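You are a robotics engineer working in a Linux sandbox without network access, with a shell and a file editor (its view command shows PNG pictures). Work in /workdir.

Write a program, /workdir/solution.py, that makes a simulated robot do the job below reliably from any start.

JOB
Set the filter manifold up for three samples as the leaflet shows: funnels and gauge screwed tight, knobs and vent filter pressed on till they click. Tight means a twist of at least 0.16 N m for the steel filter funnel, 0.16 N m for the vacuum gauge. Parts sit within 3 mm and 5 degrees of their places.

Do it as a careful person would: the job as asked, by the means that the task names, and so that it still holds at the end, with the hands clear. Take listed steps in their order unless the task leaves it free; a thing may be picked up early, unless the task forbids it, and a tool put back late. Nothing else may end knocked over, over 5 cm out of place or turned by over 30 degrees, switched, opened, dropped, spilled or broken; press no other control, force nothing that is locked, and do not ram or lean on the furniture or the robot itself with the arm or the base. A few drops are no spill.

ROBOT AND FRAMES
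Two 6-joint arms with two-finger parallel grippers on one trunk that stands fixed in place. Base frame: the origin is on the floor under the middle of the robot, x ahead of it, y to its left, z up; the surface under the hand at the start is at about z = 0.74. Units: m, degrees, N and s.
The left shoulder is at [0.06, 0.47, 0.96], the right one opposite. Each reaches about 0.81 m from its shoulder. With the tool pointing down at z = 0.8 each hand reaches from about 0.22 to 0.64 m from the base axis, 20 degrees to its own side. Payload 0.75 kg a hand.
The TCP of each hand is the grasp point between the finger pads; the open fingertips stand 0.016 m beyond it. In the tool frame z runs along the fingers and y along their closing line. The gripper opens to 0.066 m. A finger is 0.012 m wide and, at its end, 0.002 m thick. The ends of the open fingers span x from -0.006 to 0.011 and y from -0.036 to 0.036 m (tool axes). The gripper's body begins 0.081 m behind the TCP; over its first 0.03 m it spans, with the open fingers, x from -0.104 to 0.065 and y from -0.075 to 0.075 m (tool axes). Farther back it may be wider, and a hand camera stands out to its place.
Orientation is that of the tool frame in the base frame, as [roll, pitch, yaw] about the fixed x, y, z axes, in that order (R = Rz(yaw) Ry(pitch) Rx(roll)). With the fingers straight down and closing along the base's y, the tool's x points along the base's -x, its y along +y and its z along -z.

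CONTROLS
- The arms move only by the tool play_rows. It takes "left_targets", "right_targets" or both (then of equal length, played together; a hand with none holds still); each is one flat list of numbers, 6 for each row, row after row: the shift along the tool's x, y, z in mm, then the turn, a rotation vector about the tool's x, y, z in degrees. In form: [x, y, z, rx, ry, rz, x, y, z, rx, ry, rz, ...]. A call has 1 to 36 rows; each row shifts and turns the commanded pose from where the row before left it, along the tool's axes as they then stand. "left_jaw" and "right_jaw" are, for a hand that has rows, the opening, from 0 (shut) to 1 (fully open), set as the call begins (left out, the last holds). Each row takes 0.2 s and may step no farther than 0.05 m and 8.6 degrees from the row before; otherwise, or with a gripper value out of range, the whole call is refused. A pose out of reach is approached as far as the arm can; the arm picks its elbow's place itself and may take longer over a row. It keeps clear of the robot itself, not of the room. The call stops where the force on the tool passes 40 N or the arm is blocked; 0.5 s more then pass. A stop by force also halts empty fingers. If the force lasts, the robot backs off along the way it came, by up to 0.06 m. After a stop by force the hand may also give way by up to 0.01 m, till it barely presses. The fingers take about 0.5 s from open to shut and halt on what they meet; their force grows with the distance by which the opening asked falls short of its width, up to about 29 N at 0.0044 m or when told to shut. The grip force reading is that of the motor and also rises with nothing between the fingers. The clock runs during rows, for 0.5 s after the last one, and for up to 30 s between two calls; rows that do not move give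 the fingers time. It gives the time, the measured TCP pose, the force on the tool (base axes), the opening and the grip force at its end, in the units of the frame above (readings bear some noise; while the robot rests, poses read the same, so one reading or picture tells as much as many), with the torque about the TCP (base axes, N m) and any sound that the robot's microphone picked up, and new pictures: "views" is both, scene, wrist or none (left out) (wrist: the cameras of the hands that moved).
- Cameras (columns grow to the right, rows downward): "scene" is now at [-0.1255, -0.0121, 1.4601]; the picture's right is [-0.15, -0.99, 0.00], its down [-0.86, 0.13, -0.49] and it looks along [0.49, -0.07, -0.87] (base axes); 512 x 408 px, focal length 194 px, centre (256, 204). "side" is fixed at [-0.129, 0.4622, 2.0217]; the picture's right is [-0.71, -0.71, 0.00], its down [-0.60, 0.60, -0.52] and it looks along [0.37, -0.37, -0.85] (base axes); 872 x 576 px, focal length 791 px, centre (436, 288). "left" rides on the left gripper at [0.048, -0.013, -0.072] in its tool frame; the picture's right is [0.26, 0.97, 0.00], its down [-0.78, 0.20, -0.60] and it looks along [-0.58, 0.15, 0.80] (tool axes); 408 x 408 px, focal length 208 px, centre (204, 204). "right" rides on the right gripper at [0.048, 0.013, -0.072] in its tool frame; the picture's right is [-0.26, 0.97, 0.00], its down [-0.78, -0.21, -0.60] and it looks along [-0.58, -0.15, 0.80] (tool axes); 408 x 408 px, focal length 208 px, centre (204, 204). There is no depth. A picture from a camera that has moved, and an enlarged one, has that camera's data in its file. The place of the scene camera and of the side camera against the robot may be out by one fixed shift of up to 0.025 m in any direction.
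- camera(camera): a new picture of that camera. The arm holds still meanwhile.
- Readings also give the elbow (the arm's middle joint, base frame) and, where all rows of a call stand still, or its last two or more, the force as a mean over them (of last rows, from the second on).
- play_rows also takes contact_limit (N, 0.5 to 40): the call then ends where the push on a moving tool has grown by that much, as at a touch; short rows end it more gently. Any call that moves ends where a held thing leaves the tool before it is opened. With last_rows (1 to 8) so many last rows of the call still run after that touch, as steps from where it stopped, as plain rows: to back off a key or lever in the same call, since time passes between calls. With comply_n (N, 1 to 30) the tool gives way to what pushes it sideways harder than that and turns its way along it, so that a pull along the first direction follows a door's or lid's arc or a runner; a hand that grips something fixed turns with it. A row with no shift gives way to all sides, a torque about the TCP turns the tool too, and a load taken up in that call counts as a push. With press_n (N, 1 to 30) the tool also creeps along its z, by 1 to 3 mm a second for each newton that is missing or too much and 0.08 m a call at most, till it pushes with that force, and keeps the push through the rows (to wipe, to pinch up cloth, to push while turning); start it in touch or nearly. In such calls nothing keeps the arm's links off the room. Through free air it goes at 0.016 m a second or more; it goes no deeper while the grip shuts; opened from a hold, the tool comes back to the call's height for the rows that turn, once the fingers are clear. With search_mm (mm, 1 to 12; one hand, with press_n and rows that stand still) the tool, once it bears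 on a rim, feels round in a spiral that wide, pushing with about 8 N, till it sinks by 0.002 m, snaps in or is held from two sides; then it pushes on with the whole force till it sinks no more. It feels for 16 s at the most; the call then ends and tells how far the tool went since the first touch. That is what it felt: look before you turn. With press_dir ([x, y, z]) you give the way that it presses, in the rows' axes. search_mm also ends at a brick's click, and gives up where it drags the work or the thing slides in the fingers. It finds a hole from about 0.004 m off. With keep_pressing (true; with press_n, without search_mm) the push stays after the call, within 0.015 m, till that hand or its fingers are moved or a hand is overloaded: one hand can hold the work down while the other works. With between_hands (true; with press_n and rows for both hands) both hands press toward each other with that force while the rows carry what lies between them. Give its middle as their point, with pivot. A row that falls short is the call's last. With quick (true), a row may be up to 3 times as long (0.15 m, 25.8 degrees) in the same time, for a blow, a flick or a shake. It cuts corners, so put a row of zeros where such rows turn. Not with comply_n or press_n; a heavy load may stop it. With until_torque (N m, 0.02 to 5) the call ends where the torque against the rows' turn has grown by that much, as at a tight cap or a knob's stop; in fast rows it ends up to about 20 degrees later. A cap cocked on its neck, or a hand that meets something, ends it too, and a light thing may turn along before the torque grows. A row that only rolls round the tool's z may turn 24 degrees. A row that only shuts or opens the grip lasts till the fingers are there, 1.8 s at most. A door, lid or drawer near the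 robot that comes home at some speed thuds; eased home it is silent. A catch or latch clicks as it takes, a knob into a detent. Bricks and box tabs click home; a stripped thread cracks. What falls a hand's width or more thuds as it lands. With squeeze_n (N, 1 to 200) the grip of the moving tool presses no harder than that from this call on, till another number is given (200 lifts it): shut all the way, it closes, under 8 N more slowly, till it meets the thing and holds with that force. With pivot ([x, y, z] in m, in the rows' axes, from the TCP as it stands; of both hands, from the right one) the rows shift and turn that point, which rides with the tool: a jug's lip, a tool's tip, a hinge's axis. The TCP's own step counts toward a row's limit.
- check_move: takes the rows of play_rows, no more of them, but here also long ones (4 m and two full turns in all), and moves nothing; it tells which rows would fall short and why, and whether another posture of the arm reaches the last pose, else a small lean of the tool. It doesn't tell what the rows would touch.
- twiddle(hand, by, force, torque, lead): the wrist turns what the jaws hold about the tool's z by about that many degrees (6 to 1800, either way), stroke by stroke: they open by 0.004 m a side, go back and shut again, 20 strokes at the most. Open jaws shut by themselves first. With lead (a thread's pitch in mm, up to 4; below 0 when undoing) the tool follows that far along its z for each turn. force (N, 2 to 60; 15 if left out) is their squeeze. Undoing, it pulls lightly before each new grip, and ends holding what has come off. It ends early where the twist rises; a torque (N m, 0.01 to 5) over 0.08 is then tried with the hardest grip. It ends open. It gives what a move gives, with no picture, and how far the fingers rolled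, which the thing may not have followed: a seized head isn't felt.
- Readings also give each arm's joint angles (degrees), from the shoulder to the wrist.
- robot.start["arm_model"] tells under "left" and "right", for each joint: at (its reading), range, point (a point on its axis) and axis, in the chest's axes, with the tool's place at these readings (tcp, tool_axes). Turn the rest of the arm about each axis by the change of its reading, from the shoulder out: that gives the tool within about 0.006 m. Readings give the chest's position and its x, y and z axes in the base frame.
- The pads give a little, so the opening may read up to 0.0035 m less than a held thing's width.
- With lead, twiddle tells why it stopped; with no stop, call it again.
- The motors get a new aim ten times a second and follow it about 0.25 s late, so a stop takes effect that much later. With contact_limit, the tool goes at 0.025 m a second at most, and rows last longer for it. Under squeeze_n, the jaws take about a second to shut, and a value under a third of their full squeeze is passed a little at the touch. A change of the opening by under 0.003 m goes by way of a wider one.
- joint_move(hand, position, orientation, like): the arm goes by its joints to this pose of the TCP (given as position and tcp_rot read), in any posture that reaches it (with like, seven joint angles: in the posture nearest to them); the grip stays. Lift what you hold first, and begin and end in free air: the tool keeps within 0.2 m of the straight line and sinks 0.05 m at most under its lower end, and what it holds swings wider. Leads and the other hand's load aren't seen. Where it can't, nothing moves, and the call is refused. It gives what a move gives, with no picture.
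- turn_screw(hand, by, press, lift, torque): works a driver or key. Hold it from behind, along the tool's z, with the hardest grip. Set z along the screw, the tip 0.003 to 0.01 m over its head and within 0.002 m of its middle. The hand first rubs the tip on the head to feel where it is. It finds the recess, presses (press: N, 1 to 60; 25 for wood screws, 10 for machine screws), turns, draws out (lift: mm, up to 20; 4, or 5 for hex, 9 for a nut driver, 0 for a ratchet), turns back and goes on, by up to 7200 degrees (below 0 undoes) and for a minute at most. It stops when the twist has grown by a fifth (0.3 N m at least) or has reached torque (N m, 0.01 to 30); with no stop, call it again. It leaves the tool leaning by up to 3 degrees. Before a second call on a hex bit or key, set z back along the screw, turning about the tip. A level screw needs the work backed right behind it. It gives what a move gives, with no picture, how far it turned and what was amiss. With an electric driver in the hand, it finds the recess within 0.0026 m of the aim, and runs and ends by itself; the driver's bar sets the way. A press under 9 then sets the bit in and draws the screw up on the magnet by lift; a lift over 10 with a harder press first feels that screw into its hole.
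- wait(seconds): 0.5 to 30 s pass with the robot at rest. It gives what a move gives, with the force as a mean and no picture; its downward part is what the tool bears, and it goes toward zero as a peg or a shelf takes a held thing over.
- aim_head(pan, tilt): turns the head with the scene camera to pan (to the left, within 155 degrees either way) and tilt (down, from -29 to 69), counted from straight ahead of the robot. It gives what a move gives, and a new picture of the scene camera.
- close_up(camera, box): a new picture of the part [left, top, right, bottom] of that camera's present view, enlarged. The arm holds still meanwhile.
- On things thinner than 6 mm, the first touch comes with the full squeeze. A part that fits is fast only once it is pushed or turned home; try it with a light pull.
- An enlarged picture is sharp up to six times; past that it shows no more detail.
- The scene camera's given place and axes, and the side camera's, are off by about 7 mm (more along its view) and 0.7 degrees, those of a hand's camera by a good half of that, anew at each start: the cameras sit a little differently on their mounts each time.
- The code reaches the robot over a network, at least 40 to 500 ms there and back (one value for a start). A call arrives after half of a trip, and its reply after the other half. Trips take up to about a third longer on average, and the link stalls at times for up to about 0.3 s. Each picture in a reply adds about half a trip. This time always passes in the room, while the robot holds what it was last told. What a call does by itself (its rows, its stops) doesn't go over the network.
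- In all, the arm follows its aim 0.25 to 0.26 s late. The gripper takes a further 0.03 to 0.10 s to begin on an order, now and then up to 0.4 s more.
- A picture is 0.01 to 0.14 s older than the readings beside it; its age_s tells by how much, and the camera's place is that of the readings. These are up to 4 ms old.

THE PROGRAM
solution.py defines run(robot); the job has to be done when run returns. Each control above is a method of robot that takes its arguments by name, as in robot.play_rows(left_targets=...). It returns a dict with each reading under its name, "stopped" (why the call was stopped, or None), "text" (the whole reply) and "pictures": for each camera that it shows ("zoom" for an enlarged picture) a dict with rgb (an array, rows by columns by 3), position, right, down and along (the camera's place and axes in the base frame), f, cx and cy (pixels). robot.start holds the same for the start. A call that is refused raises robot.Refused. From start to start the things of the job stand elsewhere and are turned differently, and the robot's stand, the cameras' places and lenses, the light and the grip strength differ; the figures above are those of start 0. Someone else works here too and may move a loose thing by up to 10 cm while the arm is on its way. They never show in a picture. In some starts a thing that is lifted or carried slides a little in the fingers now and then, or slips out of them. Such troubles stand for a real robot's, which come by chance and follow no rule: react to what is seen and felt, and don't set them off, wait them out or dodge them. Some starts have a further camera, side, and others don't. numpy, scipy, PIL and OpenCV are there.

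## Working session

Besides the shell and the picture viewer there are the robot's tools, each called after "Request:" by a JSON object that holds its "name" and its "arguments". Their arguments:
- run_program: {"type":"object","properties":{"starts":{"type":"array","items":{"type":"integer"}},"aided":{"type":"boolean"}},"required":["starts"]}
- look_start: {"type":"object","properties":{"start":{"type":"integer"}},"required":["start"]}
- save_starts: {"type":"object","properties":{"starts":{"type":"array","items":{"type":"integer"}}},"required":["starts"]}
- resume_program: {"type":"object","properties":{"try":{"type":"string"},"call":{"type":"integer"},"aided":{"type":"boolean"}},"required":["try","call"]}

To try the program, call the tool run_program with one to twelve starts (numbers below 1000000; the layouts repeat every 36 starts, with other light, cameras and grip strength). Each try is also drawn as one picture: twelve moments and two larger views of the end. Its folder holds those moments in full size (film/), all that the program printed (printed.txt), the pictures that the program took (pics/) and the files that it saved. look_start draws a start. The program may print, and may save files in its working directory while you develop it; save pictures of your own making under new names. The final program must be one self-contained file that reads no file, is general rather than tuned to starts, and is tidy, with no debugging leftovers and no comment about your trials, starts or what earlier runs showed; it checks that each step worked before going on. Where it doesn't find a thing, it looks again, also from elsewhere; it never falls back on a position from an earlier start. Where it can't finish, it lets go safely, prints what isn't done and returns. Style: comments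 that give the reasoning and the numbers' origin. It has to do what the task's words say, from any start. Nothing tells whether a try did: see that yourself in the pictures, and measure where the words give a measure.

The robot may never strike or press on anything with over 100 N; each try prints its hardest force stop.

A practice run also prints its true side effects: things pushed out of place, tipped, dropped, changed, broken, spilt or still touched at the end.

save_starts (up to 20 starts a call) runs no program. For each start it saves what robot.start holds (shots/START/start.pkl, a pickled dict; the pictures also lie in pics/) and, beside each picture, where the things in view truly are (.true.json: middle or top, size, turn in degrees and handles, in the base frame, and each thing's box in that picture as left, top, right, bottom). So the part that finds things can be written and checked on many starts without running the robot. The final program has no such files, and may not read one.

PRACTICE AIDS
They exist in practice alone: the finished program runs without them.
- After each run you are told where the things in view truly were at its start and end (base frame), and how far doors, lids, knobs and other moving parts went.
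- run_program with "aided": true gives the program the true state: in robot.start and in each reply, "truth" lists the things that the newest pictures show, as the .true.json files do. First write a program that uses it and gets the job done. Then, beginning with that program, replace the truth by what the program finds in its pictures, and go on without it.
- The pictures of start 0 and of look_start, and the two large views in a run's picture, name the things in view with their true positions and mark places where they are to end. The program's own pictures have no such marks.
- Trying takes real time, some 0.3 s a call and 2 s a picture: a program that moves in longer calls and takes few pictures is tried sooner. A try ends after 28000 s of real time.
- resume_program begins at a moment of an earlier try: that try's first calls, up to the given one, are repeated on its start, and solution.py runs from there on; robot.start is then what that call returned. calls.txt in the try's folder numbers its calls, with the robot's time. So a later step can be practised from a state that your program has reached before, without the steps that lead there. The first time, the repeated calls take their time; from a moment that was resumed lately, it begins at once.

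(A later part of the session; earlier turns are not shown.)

View /workdir/v/a.png

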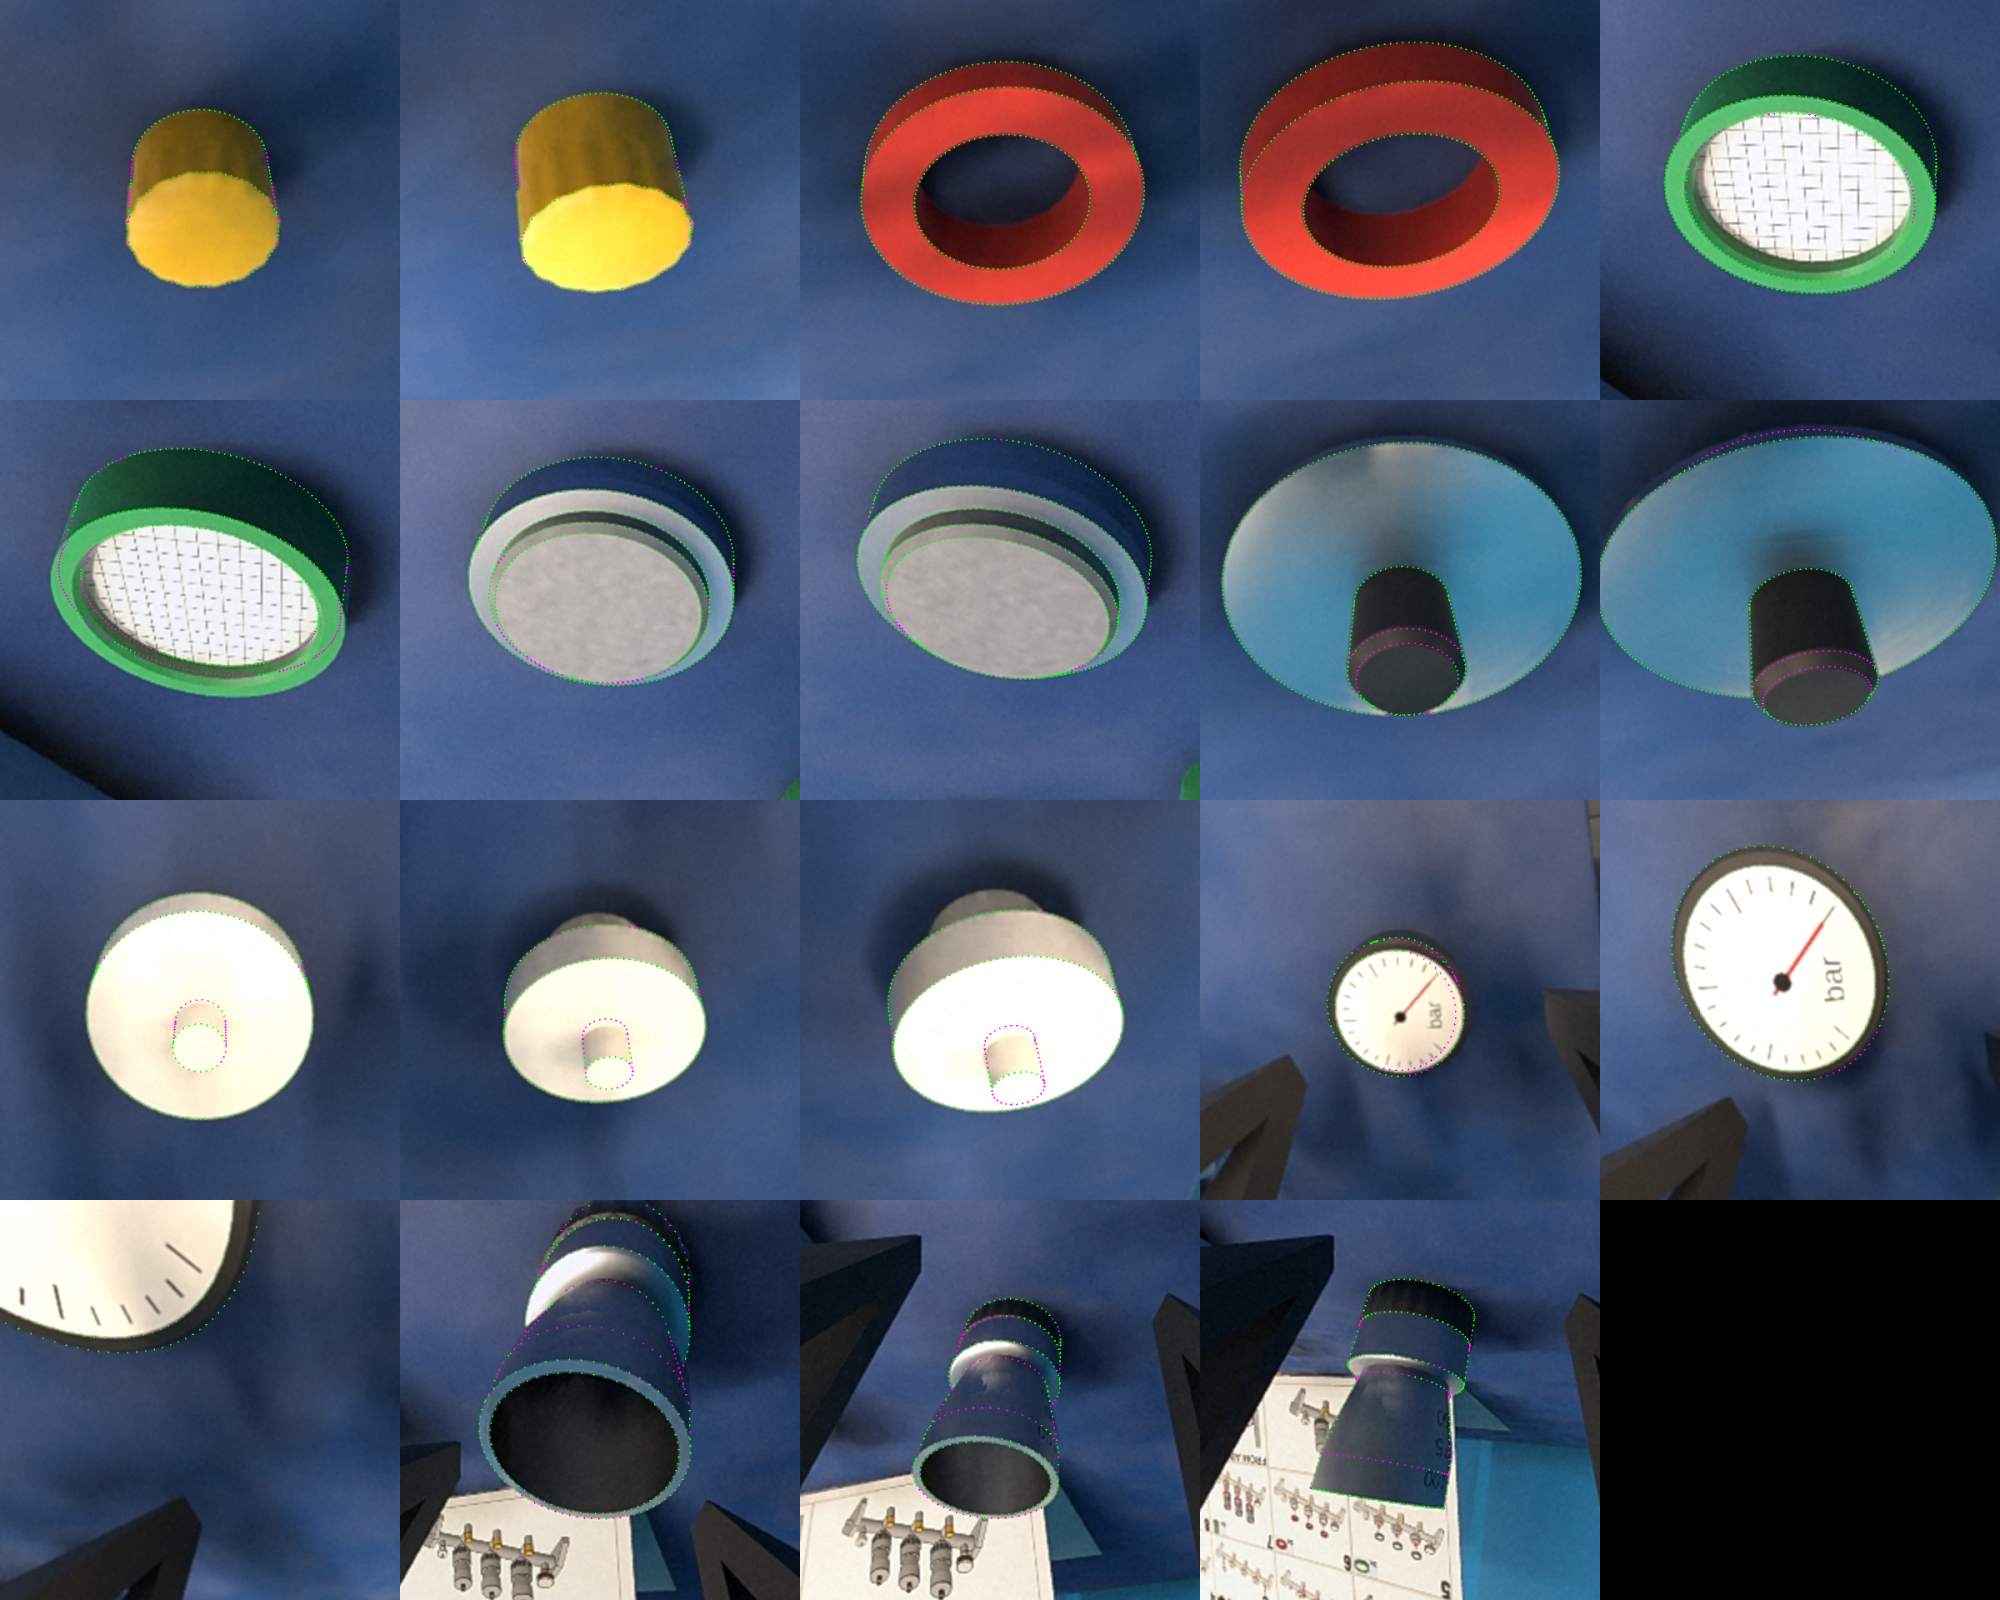

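```bash
cd /workdir && ls && ls src dev runs && cat src/00_head.py src/10_geometry.py src/20_shapes.py src/30_vision.py
```

```text
dev
pics
runs
shots
solution.py
src
start0
v
dev:
ba.py
base0.py
base1.py
fing.pkl
kin.pkl
lib.py
man.pkl
mont.py
parts.pkl
t1.py
t2.py
t3.py
t4.py
t5.py
t6.py

runs:
002_start0
003_start0
004_start0
004_start2
004_start3
005_start0
005_start2
005_start3
005_start7
006_start0

src:
00_head.py
10_geometry.py
20_shapes.py
30_vision.py
"""Sets the filter manifold up."""

from collections import namedtuple
from functools import cached_property

import cv2
import numpy as np
from numpy.linalg import norm
from scipy.spatial import ConvexHull
from scipy.spatial.transform import Rotation


# --------------------------------------------------------------------------
# Poses
# --------------------------------------------------------------------------

MM = 0.001
X, Y, Z = np.eye(3)


def turn(axis, degrees):
    return Rotation.from_rotvec(np.radians(degrees) * axis).as_matrix()


def pose(position=(0, 0, 0), rotation=None):
    T = np.eye(4)
    T[:3, 3] = position
    if rotation is not None:
        T[:3, :3] = rotation
    return T


def inv(T):
    return pose(-T[:3, :3].T @ T[:3, 3], T[:3, :3].T)


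def apply(T, points):
    return np.asarray(points) @ T[:3, :3].T + T[:3, 3]


def to_pose(step):
    """The pose of a step: three shifts (m) and a rotation vector (rad)."""
    return pose(step[:3], Rotation.from_rotvec(step[3:]).as_matrix())


def to_step(T):
    return np.r_[T[:3, 3], Rotation.from_matrix(T[:3, :3]).as_rotvec()]


def raised(T, height):
    return pose(Z * height) @ T


def unit(v):
    return v / (np.linalg.norm(v, axis=-1, keepdims=True) + 1e-12)


def lean(T):
    """Degrees between the z axis of a pose and that of its frame."""
    return np.degrees(np.arccos(np.clip(T[2, 2], -1, 1)))


def swing(a, b):
    """The least rotation that takes direction a to direction b."""
    axis = np.cross(a, b)
    return turn(unit(axis), np.degrees(np.arctan2(norm(axis), a @ b)))


def carry(T):
    """Maps a small step in the frame T to the same step in T's parent."""
    A = np.zeros((6, 6))
    A[:3, :3] = A[3:, 3:] = T[:3, :3]
    A[:3, 3:] = np.cross(T[:3, 3], T[:3, :3].T).T
    return A


def spread(mm, degrees, about=None):
    """Covariance of a small step, from its deviations along/about the axes."""
    s = np.r_[np.ones(3) * mm * MM, np.ones(3) * np.radians(degrees)]
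    A = np.eye(6) if about is None else carry(about)
    return A @ np.diag(s ** 2) @ A.T


# --------------------------------------------------------------------------
# Shapes: what their edges look like from a point, and what they hide
# --------------------------------------------------------------------------

class Turned:
    """A turned body. Its profile and its further circles (bores, steps) are
    lists of (radius, height) in mm; the profile runs from bottom to top."""

    def __init__(self, profile, circles=(), at=(0, 0, 0), axis=Z, ends=True):
        self.profile = np.array(profile) * MM
        self.circles = np.array((list(profile) if ends else []) + list(circles)) * MM
        self.frame = pose(np.array(at) * MM, swing(Z, axis))
        self.walls = [(a, b) for a, b in zip(self.profile, self.profile[1:]) if b[1] > a[1]]

    def edges(self, eye, gap):
        """Points on the circles and the two flanks, with their directions."""
        eye = apply(inv(self.frame), eye)
        points, ways = [], []
        for r, z in self.circles:
            a = np.linspace(0, 2 * np.pi, max(10, int(2 * np.pi * r / gap)), endpoint=False)
            points.append(np.c_[r * np.cos(a), r * np.sin(a), z + 0 * a])
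            ways.append(np.c_[-np.sin(a), np.cos(a), 0 * a])
        for (r0, z0), (r1, z1) in self.walls:
            graze = (r0 + (r1 - r0) * (eye[2] - z0) / (z1 - z0)) / (norm(eye[:2]) + 1e-9)
            if abs(graze) < 0.95:
                for side in (-1, 1):
                    a = np.arctan2(eye[1], eye[0]) + side * np.arccos(graze)
                    out = np.array([np.cos(a), np.sin(a), 0])
                    p, w = along_line(out * r0 + Z * z0, out * r1 + Z * z1, gap)
                    points.append(p)
                    ways.append(w)
        if not points:
            return np.zeros((0, 3)), np.zeros((0, 3))
        return apply(self.frame, np.vstack(points)), np.vstack(ways) @ self.frame[:3, :3].T

    def hides(self, eye, points, margin):
        """Which sight lines pass through the body, grown by the margin."""
        back = inv(self.frame)
        eye = apply(back, eye)
        d = apply(back, points) - eye
        dz = np.where(abs(d[:, 2]) < 1e-9, 1e-9, d[:, 2])
        hidden = np.zeros(len(d), bool)
        bottom, top = self.profile[0, 1], self.profile[-1, 1]
        for (r0, z0), (r1, z1) in self.walls:
            low = z0 - (margin if z0 == bottom else -0.05 * MM)
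            high = z1 + (margin if z1 == top else -0.05 * MM)
            ta, tb = (low - eye[2]) / dz, (high - eye[2]) / dz
            t0, t1 = np.maximum(np.minimum(ta, tb), 0), np.minimum(np.maximum(ta, tb), 1)
            slope = (r1 - r0) / (z1 - z0)
            r = r0 + margin + slope * (eye[2] - z0)
            # Inside the wall's cone, a t^2 + 2 b t + c is below zero.
            a = d[:, 0] ** 2 + d[:, 1] ** 2 - (slope * dz) ** 2
            b = d[:, :2] @ eye[:2] - r * slope * dz
            c = eye[:2] @ eye[:2] - r * r
            for t in (t0, t1, np.clip(-b / np.maximum(a, 1e-12), t0, t1)):
                hidden |= (t0 < t1) & (a * t * t + 2 * b * t + c < 0)
        return hidden


class Block:
    """The convex hull of some corners (mm); lines names the pairs of corners
    whose edges show well."""

    def __init__(self, corners, lines=()):
        self.corners = np.array(corners) * MM
        self.lines = lines
        self.faces = np.unique(ConvexHull(self.corners).equations.round(6), axis=0)

    def edges(self, eye, gap):
        parts = [along_line(self.corners[i], self.corners[j], gap) for i, j in self.lines]
        parts.append((np.zeros((0, 3)), np.zeros((0, 3))))
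        return np.vstack([p for p, _ in parts]), np.vstack([w for _, w in parts])

    def hides(self, eye, points, margin):
        outside = self.faces[:, :3] @ eye + self.faces[:, 3] - margin
        rate = (points - eye) @ self.faces[:, :3].T
        t = -outside / np.where(abs(rate) < 1e-12, 1e-12, rate)
        return np.where(rate < 0, t, 0).max(1, initial=0) < np.where(rate >= 0, t, 1).min(1, initial=1)


def along_line(a, b, gap):
    n = int(norm(b - a) / gap)
    t = (np.arange(n)[:, None] + 0.5) / max(n, 1)
    return a + t * (b - a), np.tile(unit(b - a), (n, 1))


def hidden_by(things, eye, points, margin):
    """things is a list of (shape, pose); a shape is a list of bodies."""
    hidden = np.zeros(len(points), bool)
    for shape, T in things:
        back = inv(T)
        own_eye, own = apply(back, eye), apply(back, points)
        for body in shape:
            hidden |= body.hides(own_eye, own, margin)
    return hidden


def visible_edges(things, eye, gap):
    points, ways = [], []
    for shape, T in things:
        for body in shape:
            p, w = body.edges(apply(inv(T), eye), gap)
            points.append(apply(T, p))
            ways.append(w @ T[:3, :3].T)
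    points, ways = np.vstack(points), np.vstack(ways)
    # Shrunk a little, so that no body hides its own outline.
    seen = ~hidden_by(things, eye, points, -0.15 * MM)
    return points[seen], ways[seen]


# --------------------------------------------------------------------------
# Fitting shapes to the edges in a picture
# --------------------------------------------------------------------------

class View:
    """A picture with its pinhole model and its colour gradients."""

    def __init__(self, picture):
        self.rgb = np.asarray(picture["rgb"])
        self.f = picture["f"]
        # Pixel centres lie half a pixel inside the corner that cx, cy count from.
        self.centre = np.array([picture["cx"], picture["cy"]]) - 0.5
        self.size = np.array(self.rgb.shape[1::-1])
        axes = np.c_[picture["right"], picture["down"], picture["along"]]
        self.told = pose(picture["position"], Rotation.from_matrix(axes).as_matrix())
        # The square root gives edges in the shade as much say as those in the glare.
        tone = cv2.GaussianBlur(np.sqrt(self.rgb.astype(np.float32) + 10), (0, 0), 0.8)
        self.gx = cv2.Scharr(tone, cv2.CV_32F, 1, 0) / 32
        self.gy = cv2.Scharr(tone, cv2.CV_32F, 0, 1) / 32
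        self.power = (self.gx ** 2 + self.gy ** 2).sum(2)
        # Most pixels are on no edge, so the median gradient is the grain.
        self.faint = max(0.2, 2.5 * float(np.sqrt(np.median(self.power))))

    def project(self, points):
        return points[..., :2] / np.maximum(points[..., 2:], 1e-3) * self.f + self.centre

    def ray(self, pixel):
        return np.r_[(np.asarray(pixel) - self.centre) / self.f, 1]

    def shows(self, pixels, border=2):
        return np.all((pixels > border) & (pixels < self.size - 1 - border), axis=-1)

    def trace(self, T, points, ways):
        """Pixels of edge points at the pose T, and the edges' normals there."""
        at = self.project(apply(T, points))
        way = unit(self.project(apply(T, points + ways * 1e-4)) - at)
        return at, np.c_[-way[:, 1], way[:, 0]]

    def edge_offsets(self, at, normals, reach):
        """How far along each normal the likeliest edge lies; nan for none."""
        steps = np.arange(-reach - 1, reach + 1.01, 0.5)
        grid = at[:, None] + normals[:, None] * steps[:, None]
        gx, gy = sample(self.gx, grid), sample(self.gy, grid)
        nx, ny = normals[:, 0, None, None], normals[:, 1, None, None]
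        across = norm(gx * nx + gy * ny, axis=2)
        along = norm(gy * nx - gx * ny, axis=2)[:, 2:-2]
        mid = across[:, 2:-2]
        peak = ((mid >= across[:, 1:-3]) & (mid > across[:, 3:-1])
                & (mid > self.faint) & (along < 0.6 * mid))
        worth = peak * mid / (mid + 2 * self.faint) * np.exp(-(steps[2:-2] / reach) ** 2)
        i, k = np.arange(len(at)), worth.argmax(1) + 2
        a, b, c = across[i, k - 2], across[i, k], across[i, k + 2]
        fine = np.clip(0.5 * (c - a) / np.maximum(2 * b - a - c, 1e-6), -0.5, 0.5)
        return np.where(peak.any(1), steps[k] + fine, np.nan)

    @cached_property
    def field(self):
        """Edge directions as doubled angles, so that dark-to-light and
        light-to-dark count alike: polished steel shows both."""
        scale = 1 / (self.power + (2 * self.faint) ** 2)
        field = np.dstack([(self.gx ** 2 - self.gy ** 2).sum(2) * scale,
                           2 * (self.gx * self.gy).sum(2) * scale])
        # Less its surroundings: the broad sheen along a tube is no edge.
        return cv2.GaussianBlur(field, (0, 0), 1.2) - 0.8 * cv2.GaussianBlur(field, (0, 0), 5)

    def shift_scores(self, at, normals, reach):
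        """How well the points lie on like edges, for each shift within reach."""
        pad = cv2.split(cv2.copyMakeBorder(self.field, *[reach] * 4, cv2.BORDER_CONSTANT))
        n = 2 * reach + 1
        score = np.zeros((n, n), np.float32)
        inside = self.shows(at)
        for (u, v), (x, y) in zip(np.rint(at[inside]).astype(int), normals[inside].tolist()):
            score += pad[0][v:v + n, u:u + n] * (x * x - y * y)
            score += pad[1][v:v + n, u:u + n] * (2 * x * y)
        return score / len(at)


def sample(image, pixels):
    return cv2.remap(image, pixels.astype(np.float32), None, cv2.INTER_LINEAR,
                     borderMode=cv2.BORDER_REPLICATE)


def peaks(score, apart, count):
    """The highest local maxima, as ((column, row), value)."""
    rows, cols = np.nonzero(score == cv2.dilate(score, np.ones((2 * apart + 1,) * 2, np.uint8)))
    order = np.argsort(-score[rows, cols])[:count]
    return [(np.array([cols[i], rows[i]]), float(score[rows[i], cols[i]])) for i in order]


# T: the things' frame in the camera's; cov: its covariance in the things'
# frame; share: the part of their visible edges that was found; count: how many
# edge points that is; surprise: deviations between the guess and the fit.
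Fit = namedtuple("Fit", "T cov share count surprise")


def outline(view, things, T, screens=(), pixels=3.0):
    """Edge points of the things that the view should show, pixels apart.
    screens are other things, posed in the camera's frame, that may be in the way."""
    eye = inv(T)[:3, 3]
    near = min(norm(apply(P, body.frame[:3, 3]) - eye) if isinstance(body, Turned)
               else norm(apply(P, body.corners[0]) - eye)
               for shape, P in things for body in shape)
    points, ways = visible_edges(things, eye, max(0.5 * MM, pixels * near / view.f))
    ahead = apply(T, points)
    keep = (ahead[:, 2] > 0.015) & view.shows(view.project(ahead))
    keep[keep] = ~hidden_by(screens, np.zeros(3), ahead[keep], 1.2 * MM)
    return points[keep], ways[keep]


def refine(view, points, ways, T, guess, cov, reaches):
    """Gauss-Newton on the distances to the nearest edges, held by the guess."""
    hold = np.linalg.inv(cov)
    # Neighbouring points err alike, so that a whole outline is worth about 40
    # independent readings of 0.35 px.
    worth = min(1.0, 40 / len(points)) / 0.35 ** 2
    for reach in reaches:
        at, normals = view.trace(T, points, ways)
        miss = view.edge_offsets(at, normals, reach)
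        found = np.isfinite(miss)
        miss, p, n = miss[found], points[found], normals[found]
        c = apply(T, p)
        push = np.c_[n, -(n * c[:, :2]).sum(1) / c[:, 2]] * (view.f / c[:, 2:]) @ T[:3, :3]
        J = np.c_[push, np.cross(p, push)]
        off = to_step(inv(guess) @ T)
        step = np.zeros(6)
        for _ in range(4):
            w = worth / (1 + ((miss - J @ step) / (0.4 * reach)) ** 2) ** 2
            info = hold + J.T @ (J * w[:, None])
            step = np.linalg.solve(info, J.T @ (w * miss) - hold @ off)
        T = T @ to_pose(step)
    count = int((abs(miss - J @ step) < 0.8).sum())
    off = to_step(inv(guess) @ T)
    return Fit(T, np.linalg.inv(info), count / len(points), count, np.sqrt(off @ hold @ off))


def fit(view, things, guess, cov, screens=(), tries=0):
    """The pose near the guess at which the things' edges lie on the picture's.
    With tries, so many poses drawn from the covariance are slid over the picture
    first, and the best of them compete."""
    nothing = Fit(guess, cov, 0.0, 0, 0.0)
    points, ways = outline(view, things, guess, screens, 5.0)
    if len(points) < 8:
        return nothing
    starts = [guess]
    if tries:
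        middle = points.mean(0)
        at = view.project(apply(guess, middle))
        J = np.array([view.project(apply(guess @ to_pose(e * 1e-5), middle)) - at
                      for e in np.eye(6)]).T / 1e-5
        scatter = J @ cov @ J.T
        reach = int(np.clip(3 * np.sqrt(scatter.diagonal().max()), 6, 60))
        # A shift in the picture is made by the step that the covariance finds cheapest.
        gain = cov @ J.T @ np.linalg.inv(scatter)
        draws = np.random.default_rng(0).standard_normal((tries, 6)) @ np.linalg.cholesky(cov).T
        draws[0] = 0
        slid = []
        for step in draws - draws @ (gain @ J).T:
            score = view.shift_scores(*view.trace(guess @ to_pose(step), points, ways), reach)
            slid += [(value, guess @ to_pose(step + gain @ (spot - reach)))
                     for spot, value in peaks(score, 4, 2)]
        starts += [T for _, T in sorted(slid, key=lambda s: -s[0])[:2 + tries // 6]]
    rough = [refine(view, points, ways, T, guess, cov, (6, 5, 4, 3, 2.5)) for T in starts]
    best = max(rough, key=lambda r: r.share - 0.002 * r.surprise ** 2)
    points, ways = outline(view, things, best.T, screens)
    if len(points) < 8:
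        return nothing
    return refine(view, points, ways, best.T, guess, cov, (4, 3, 2.5, 2, 2))
```

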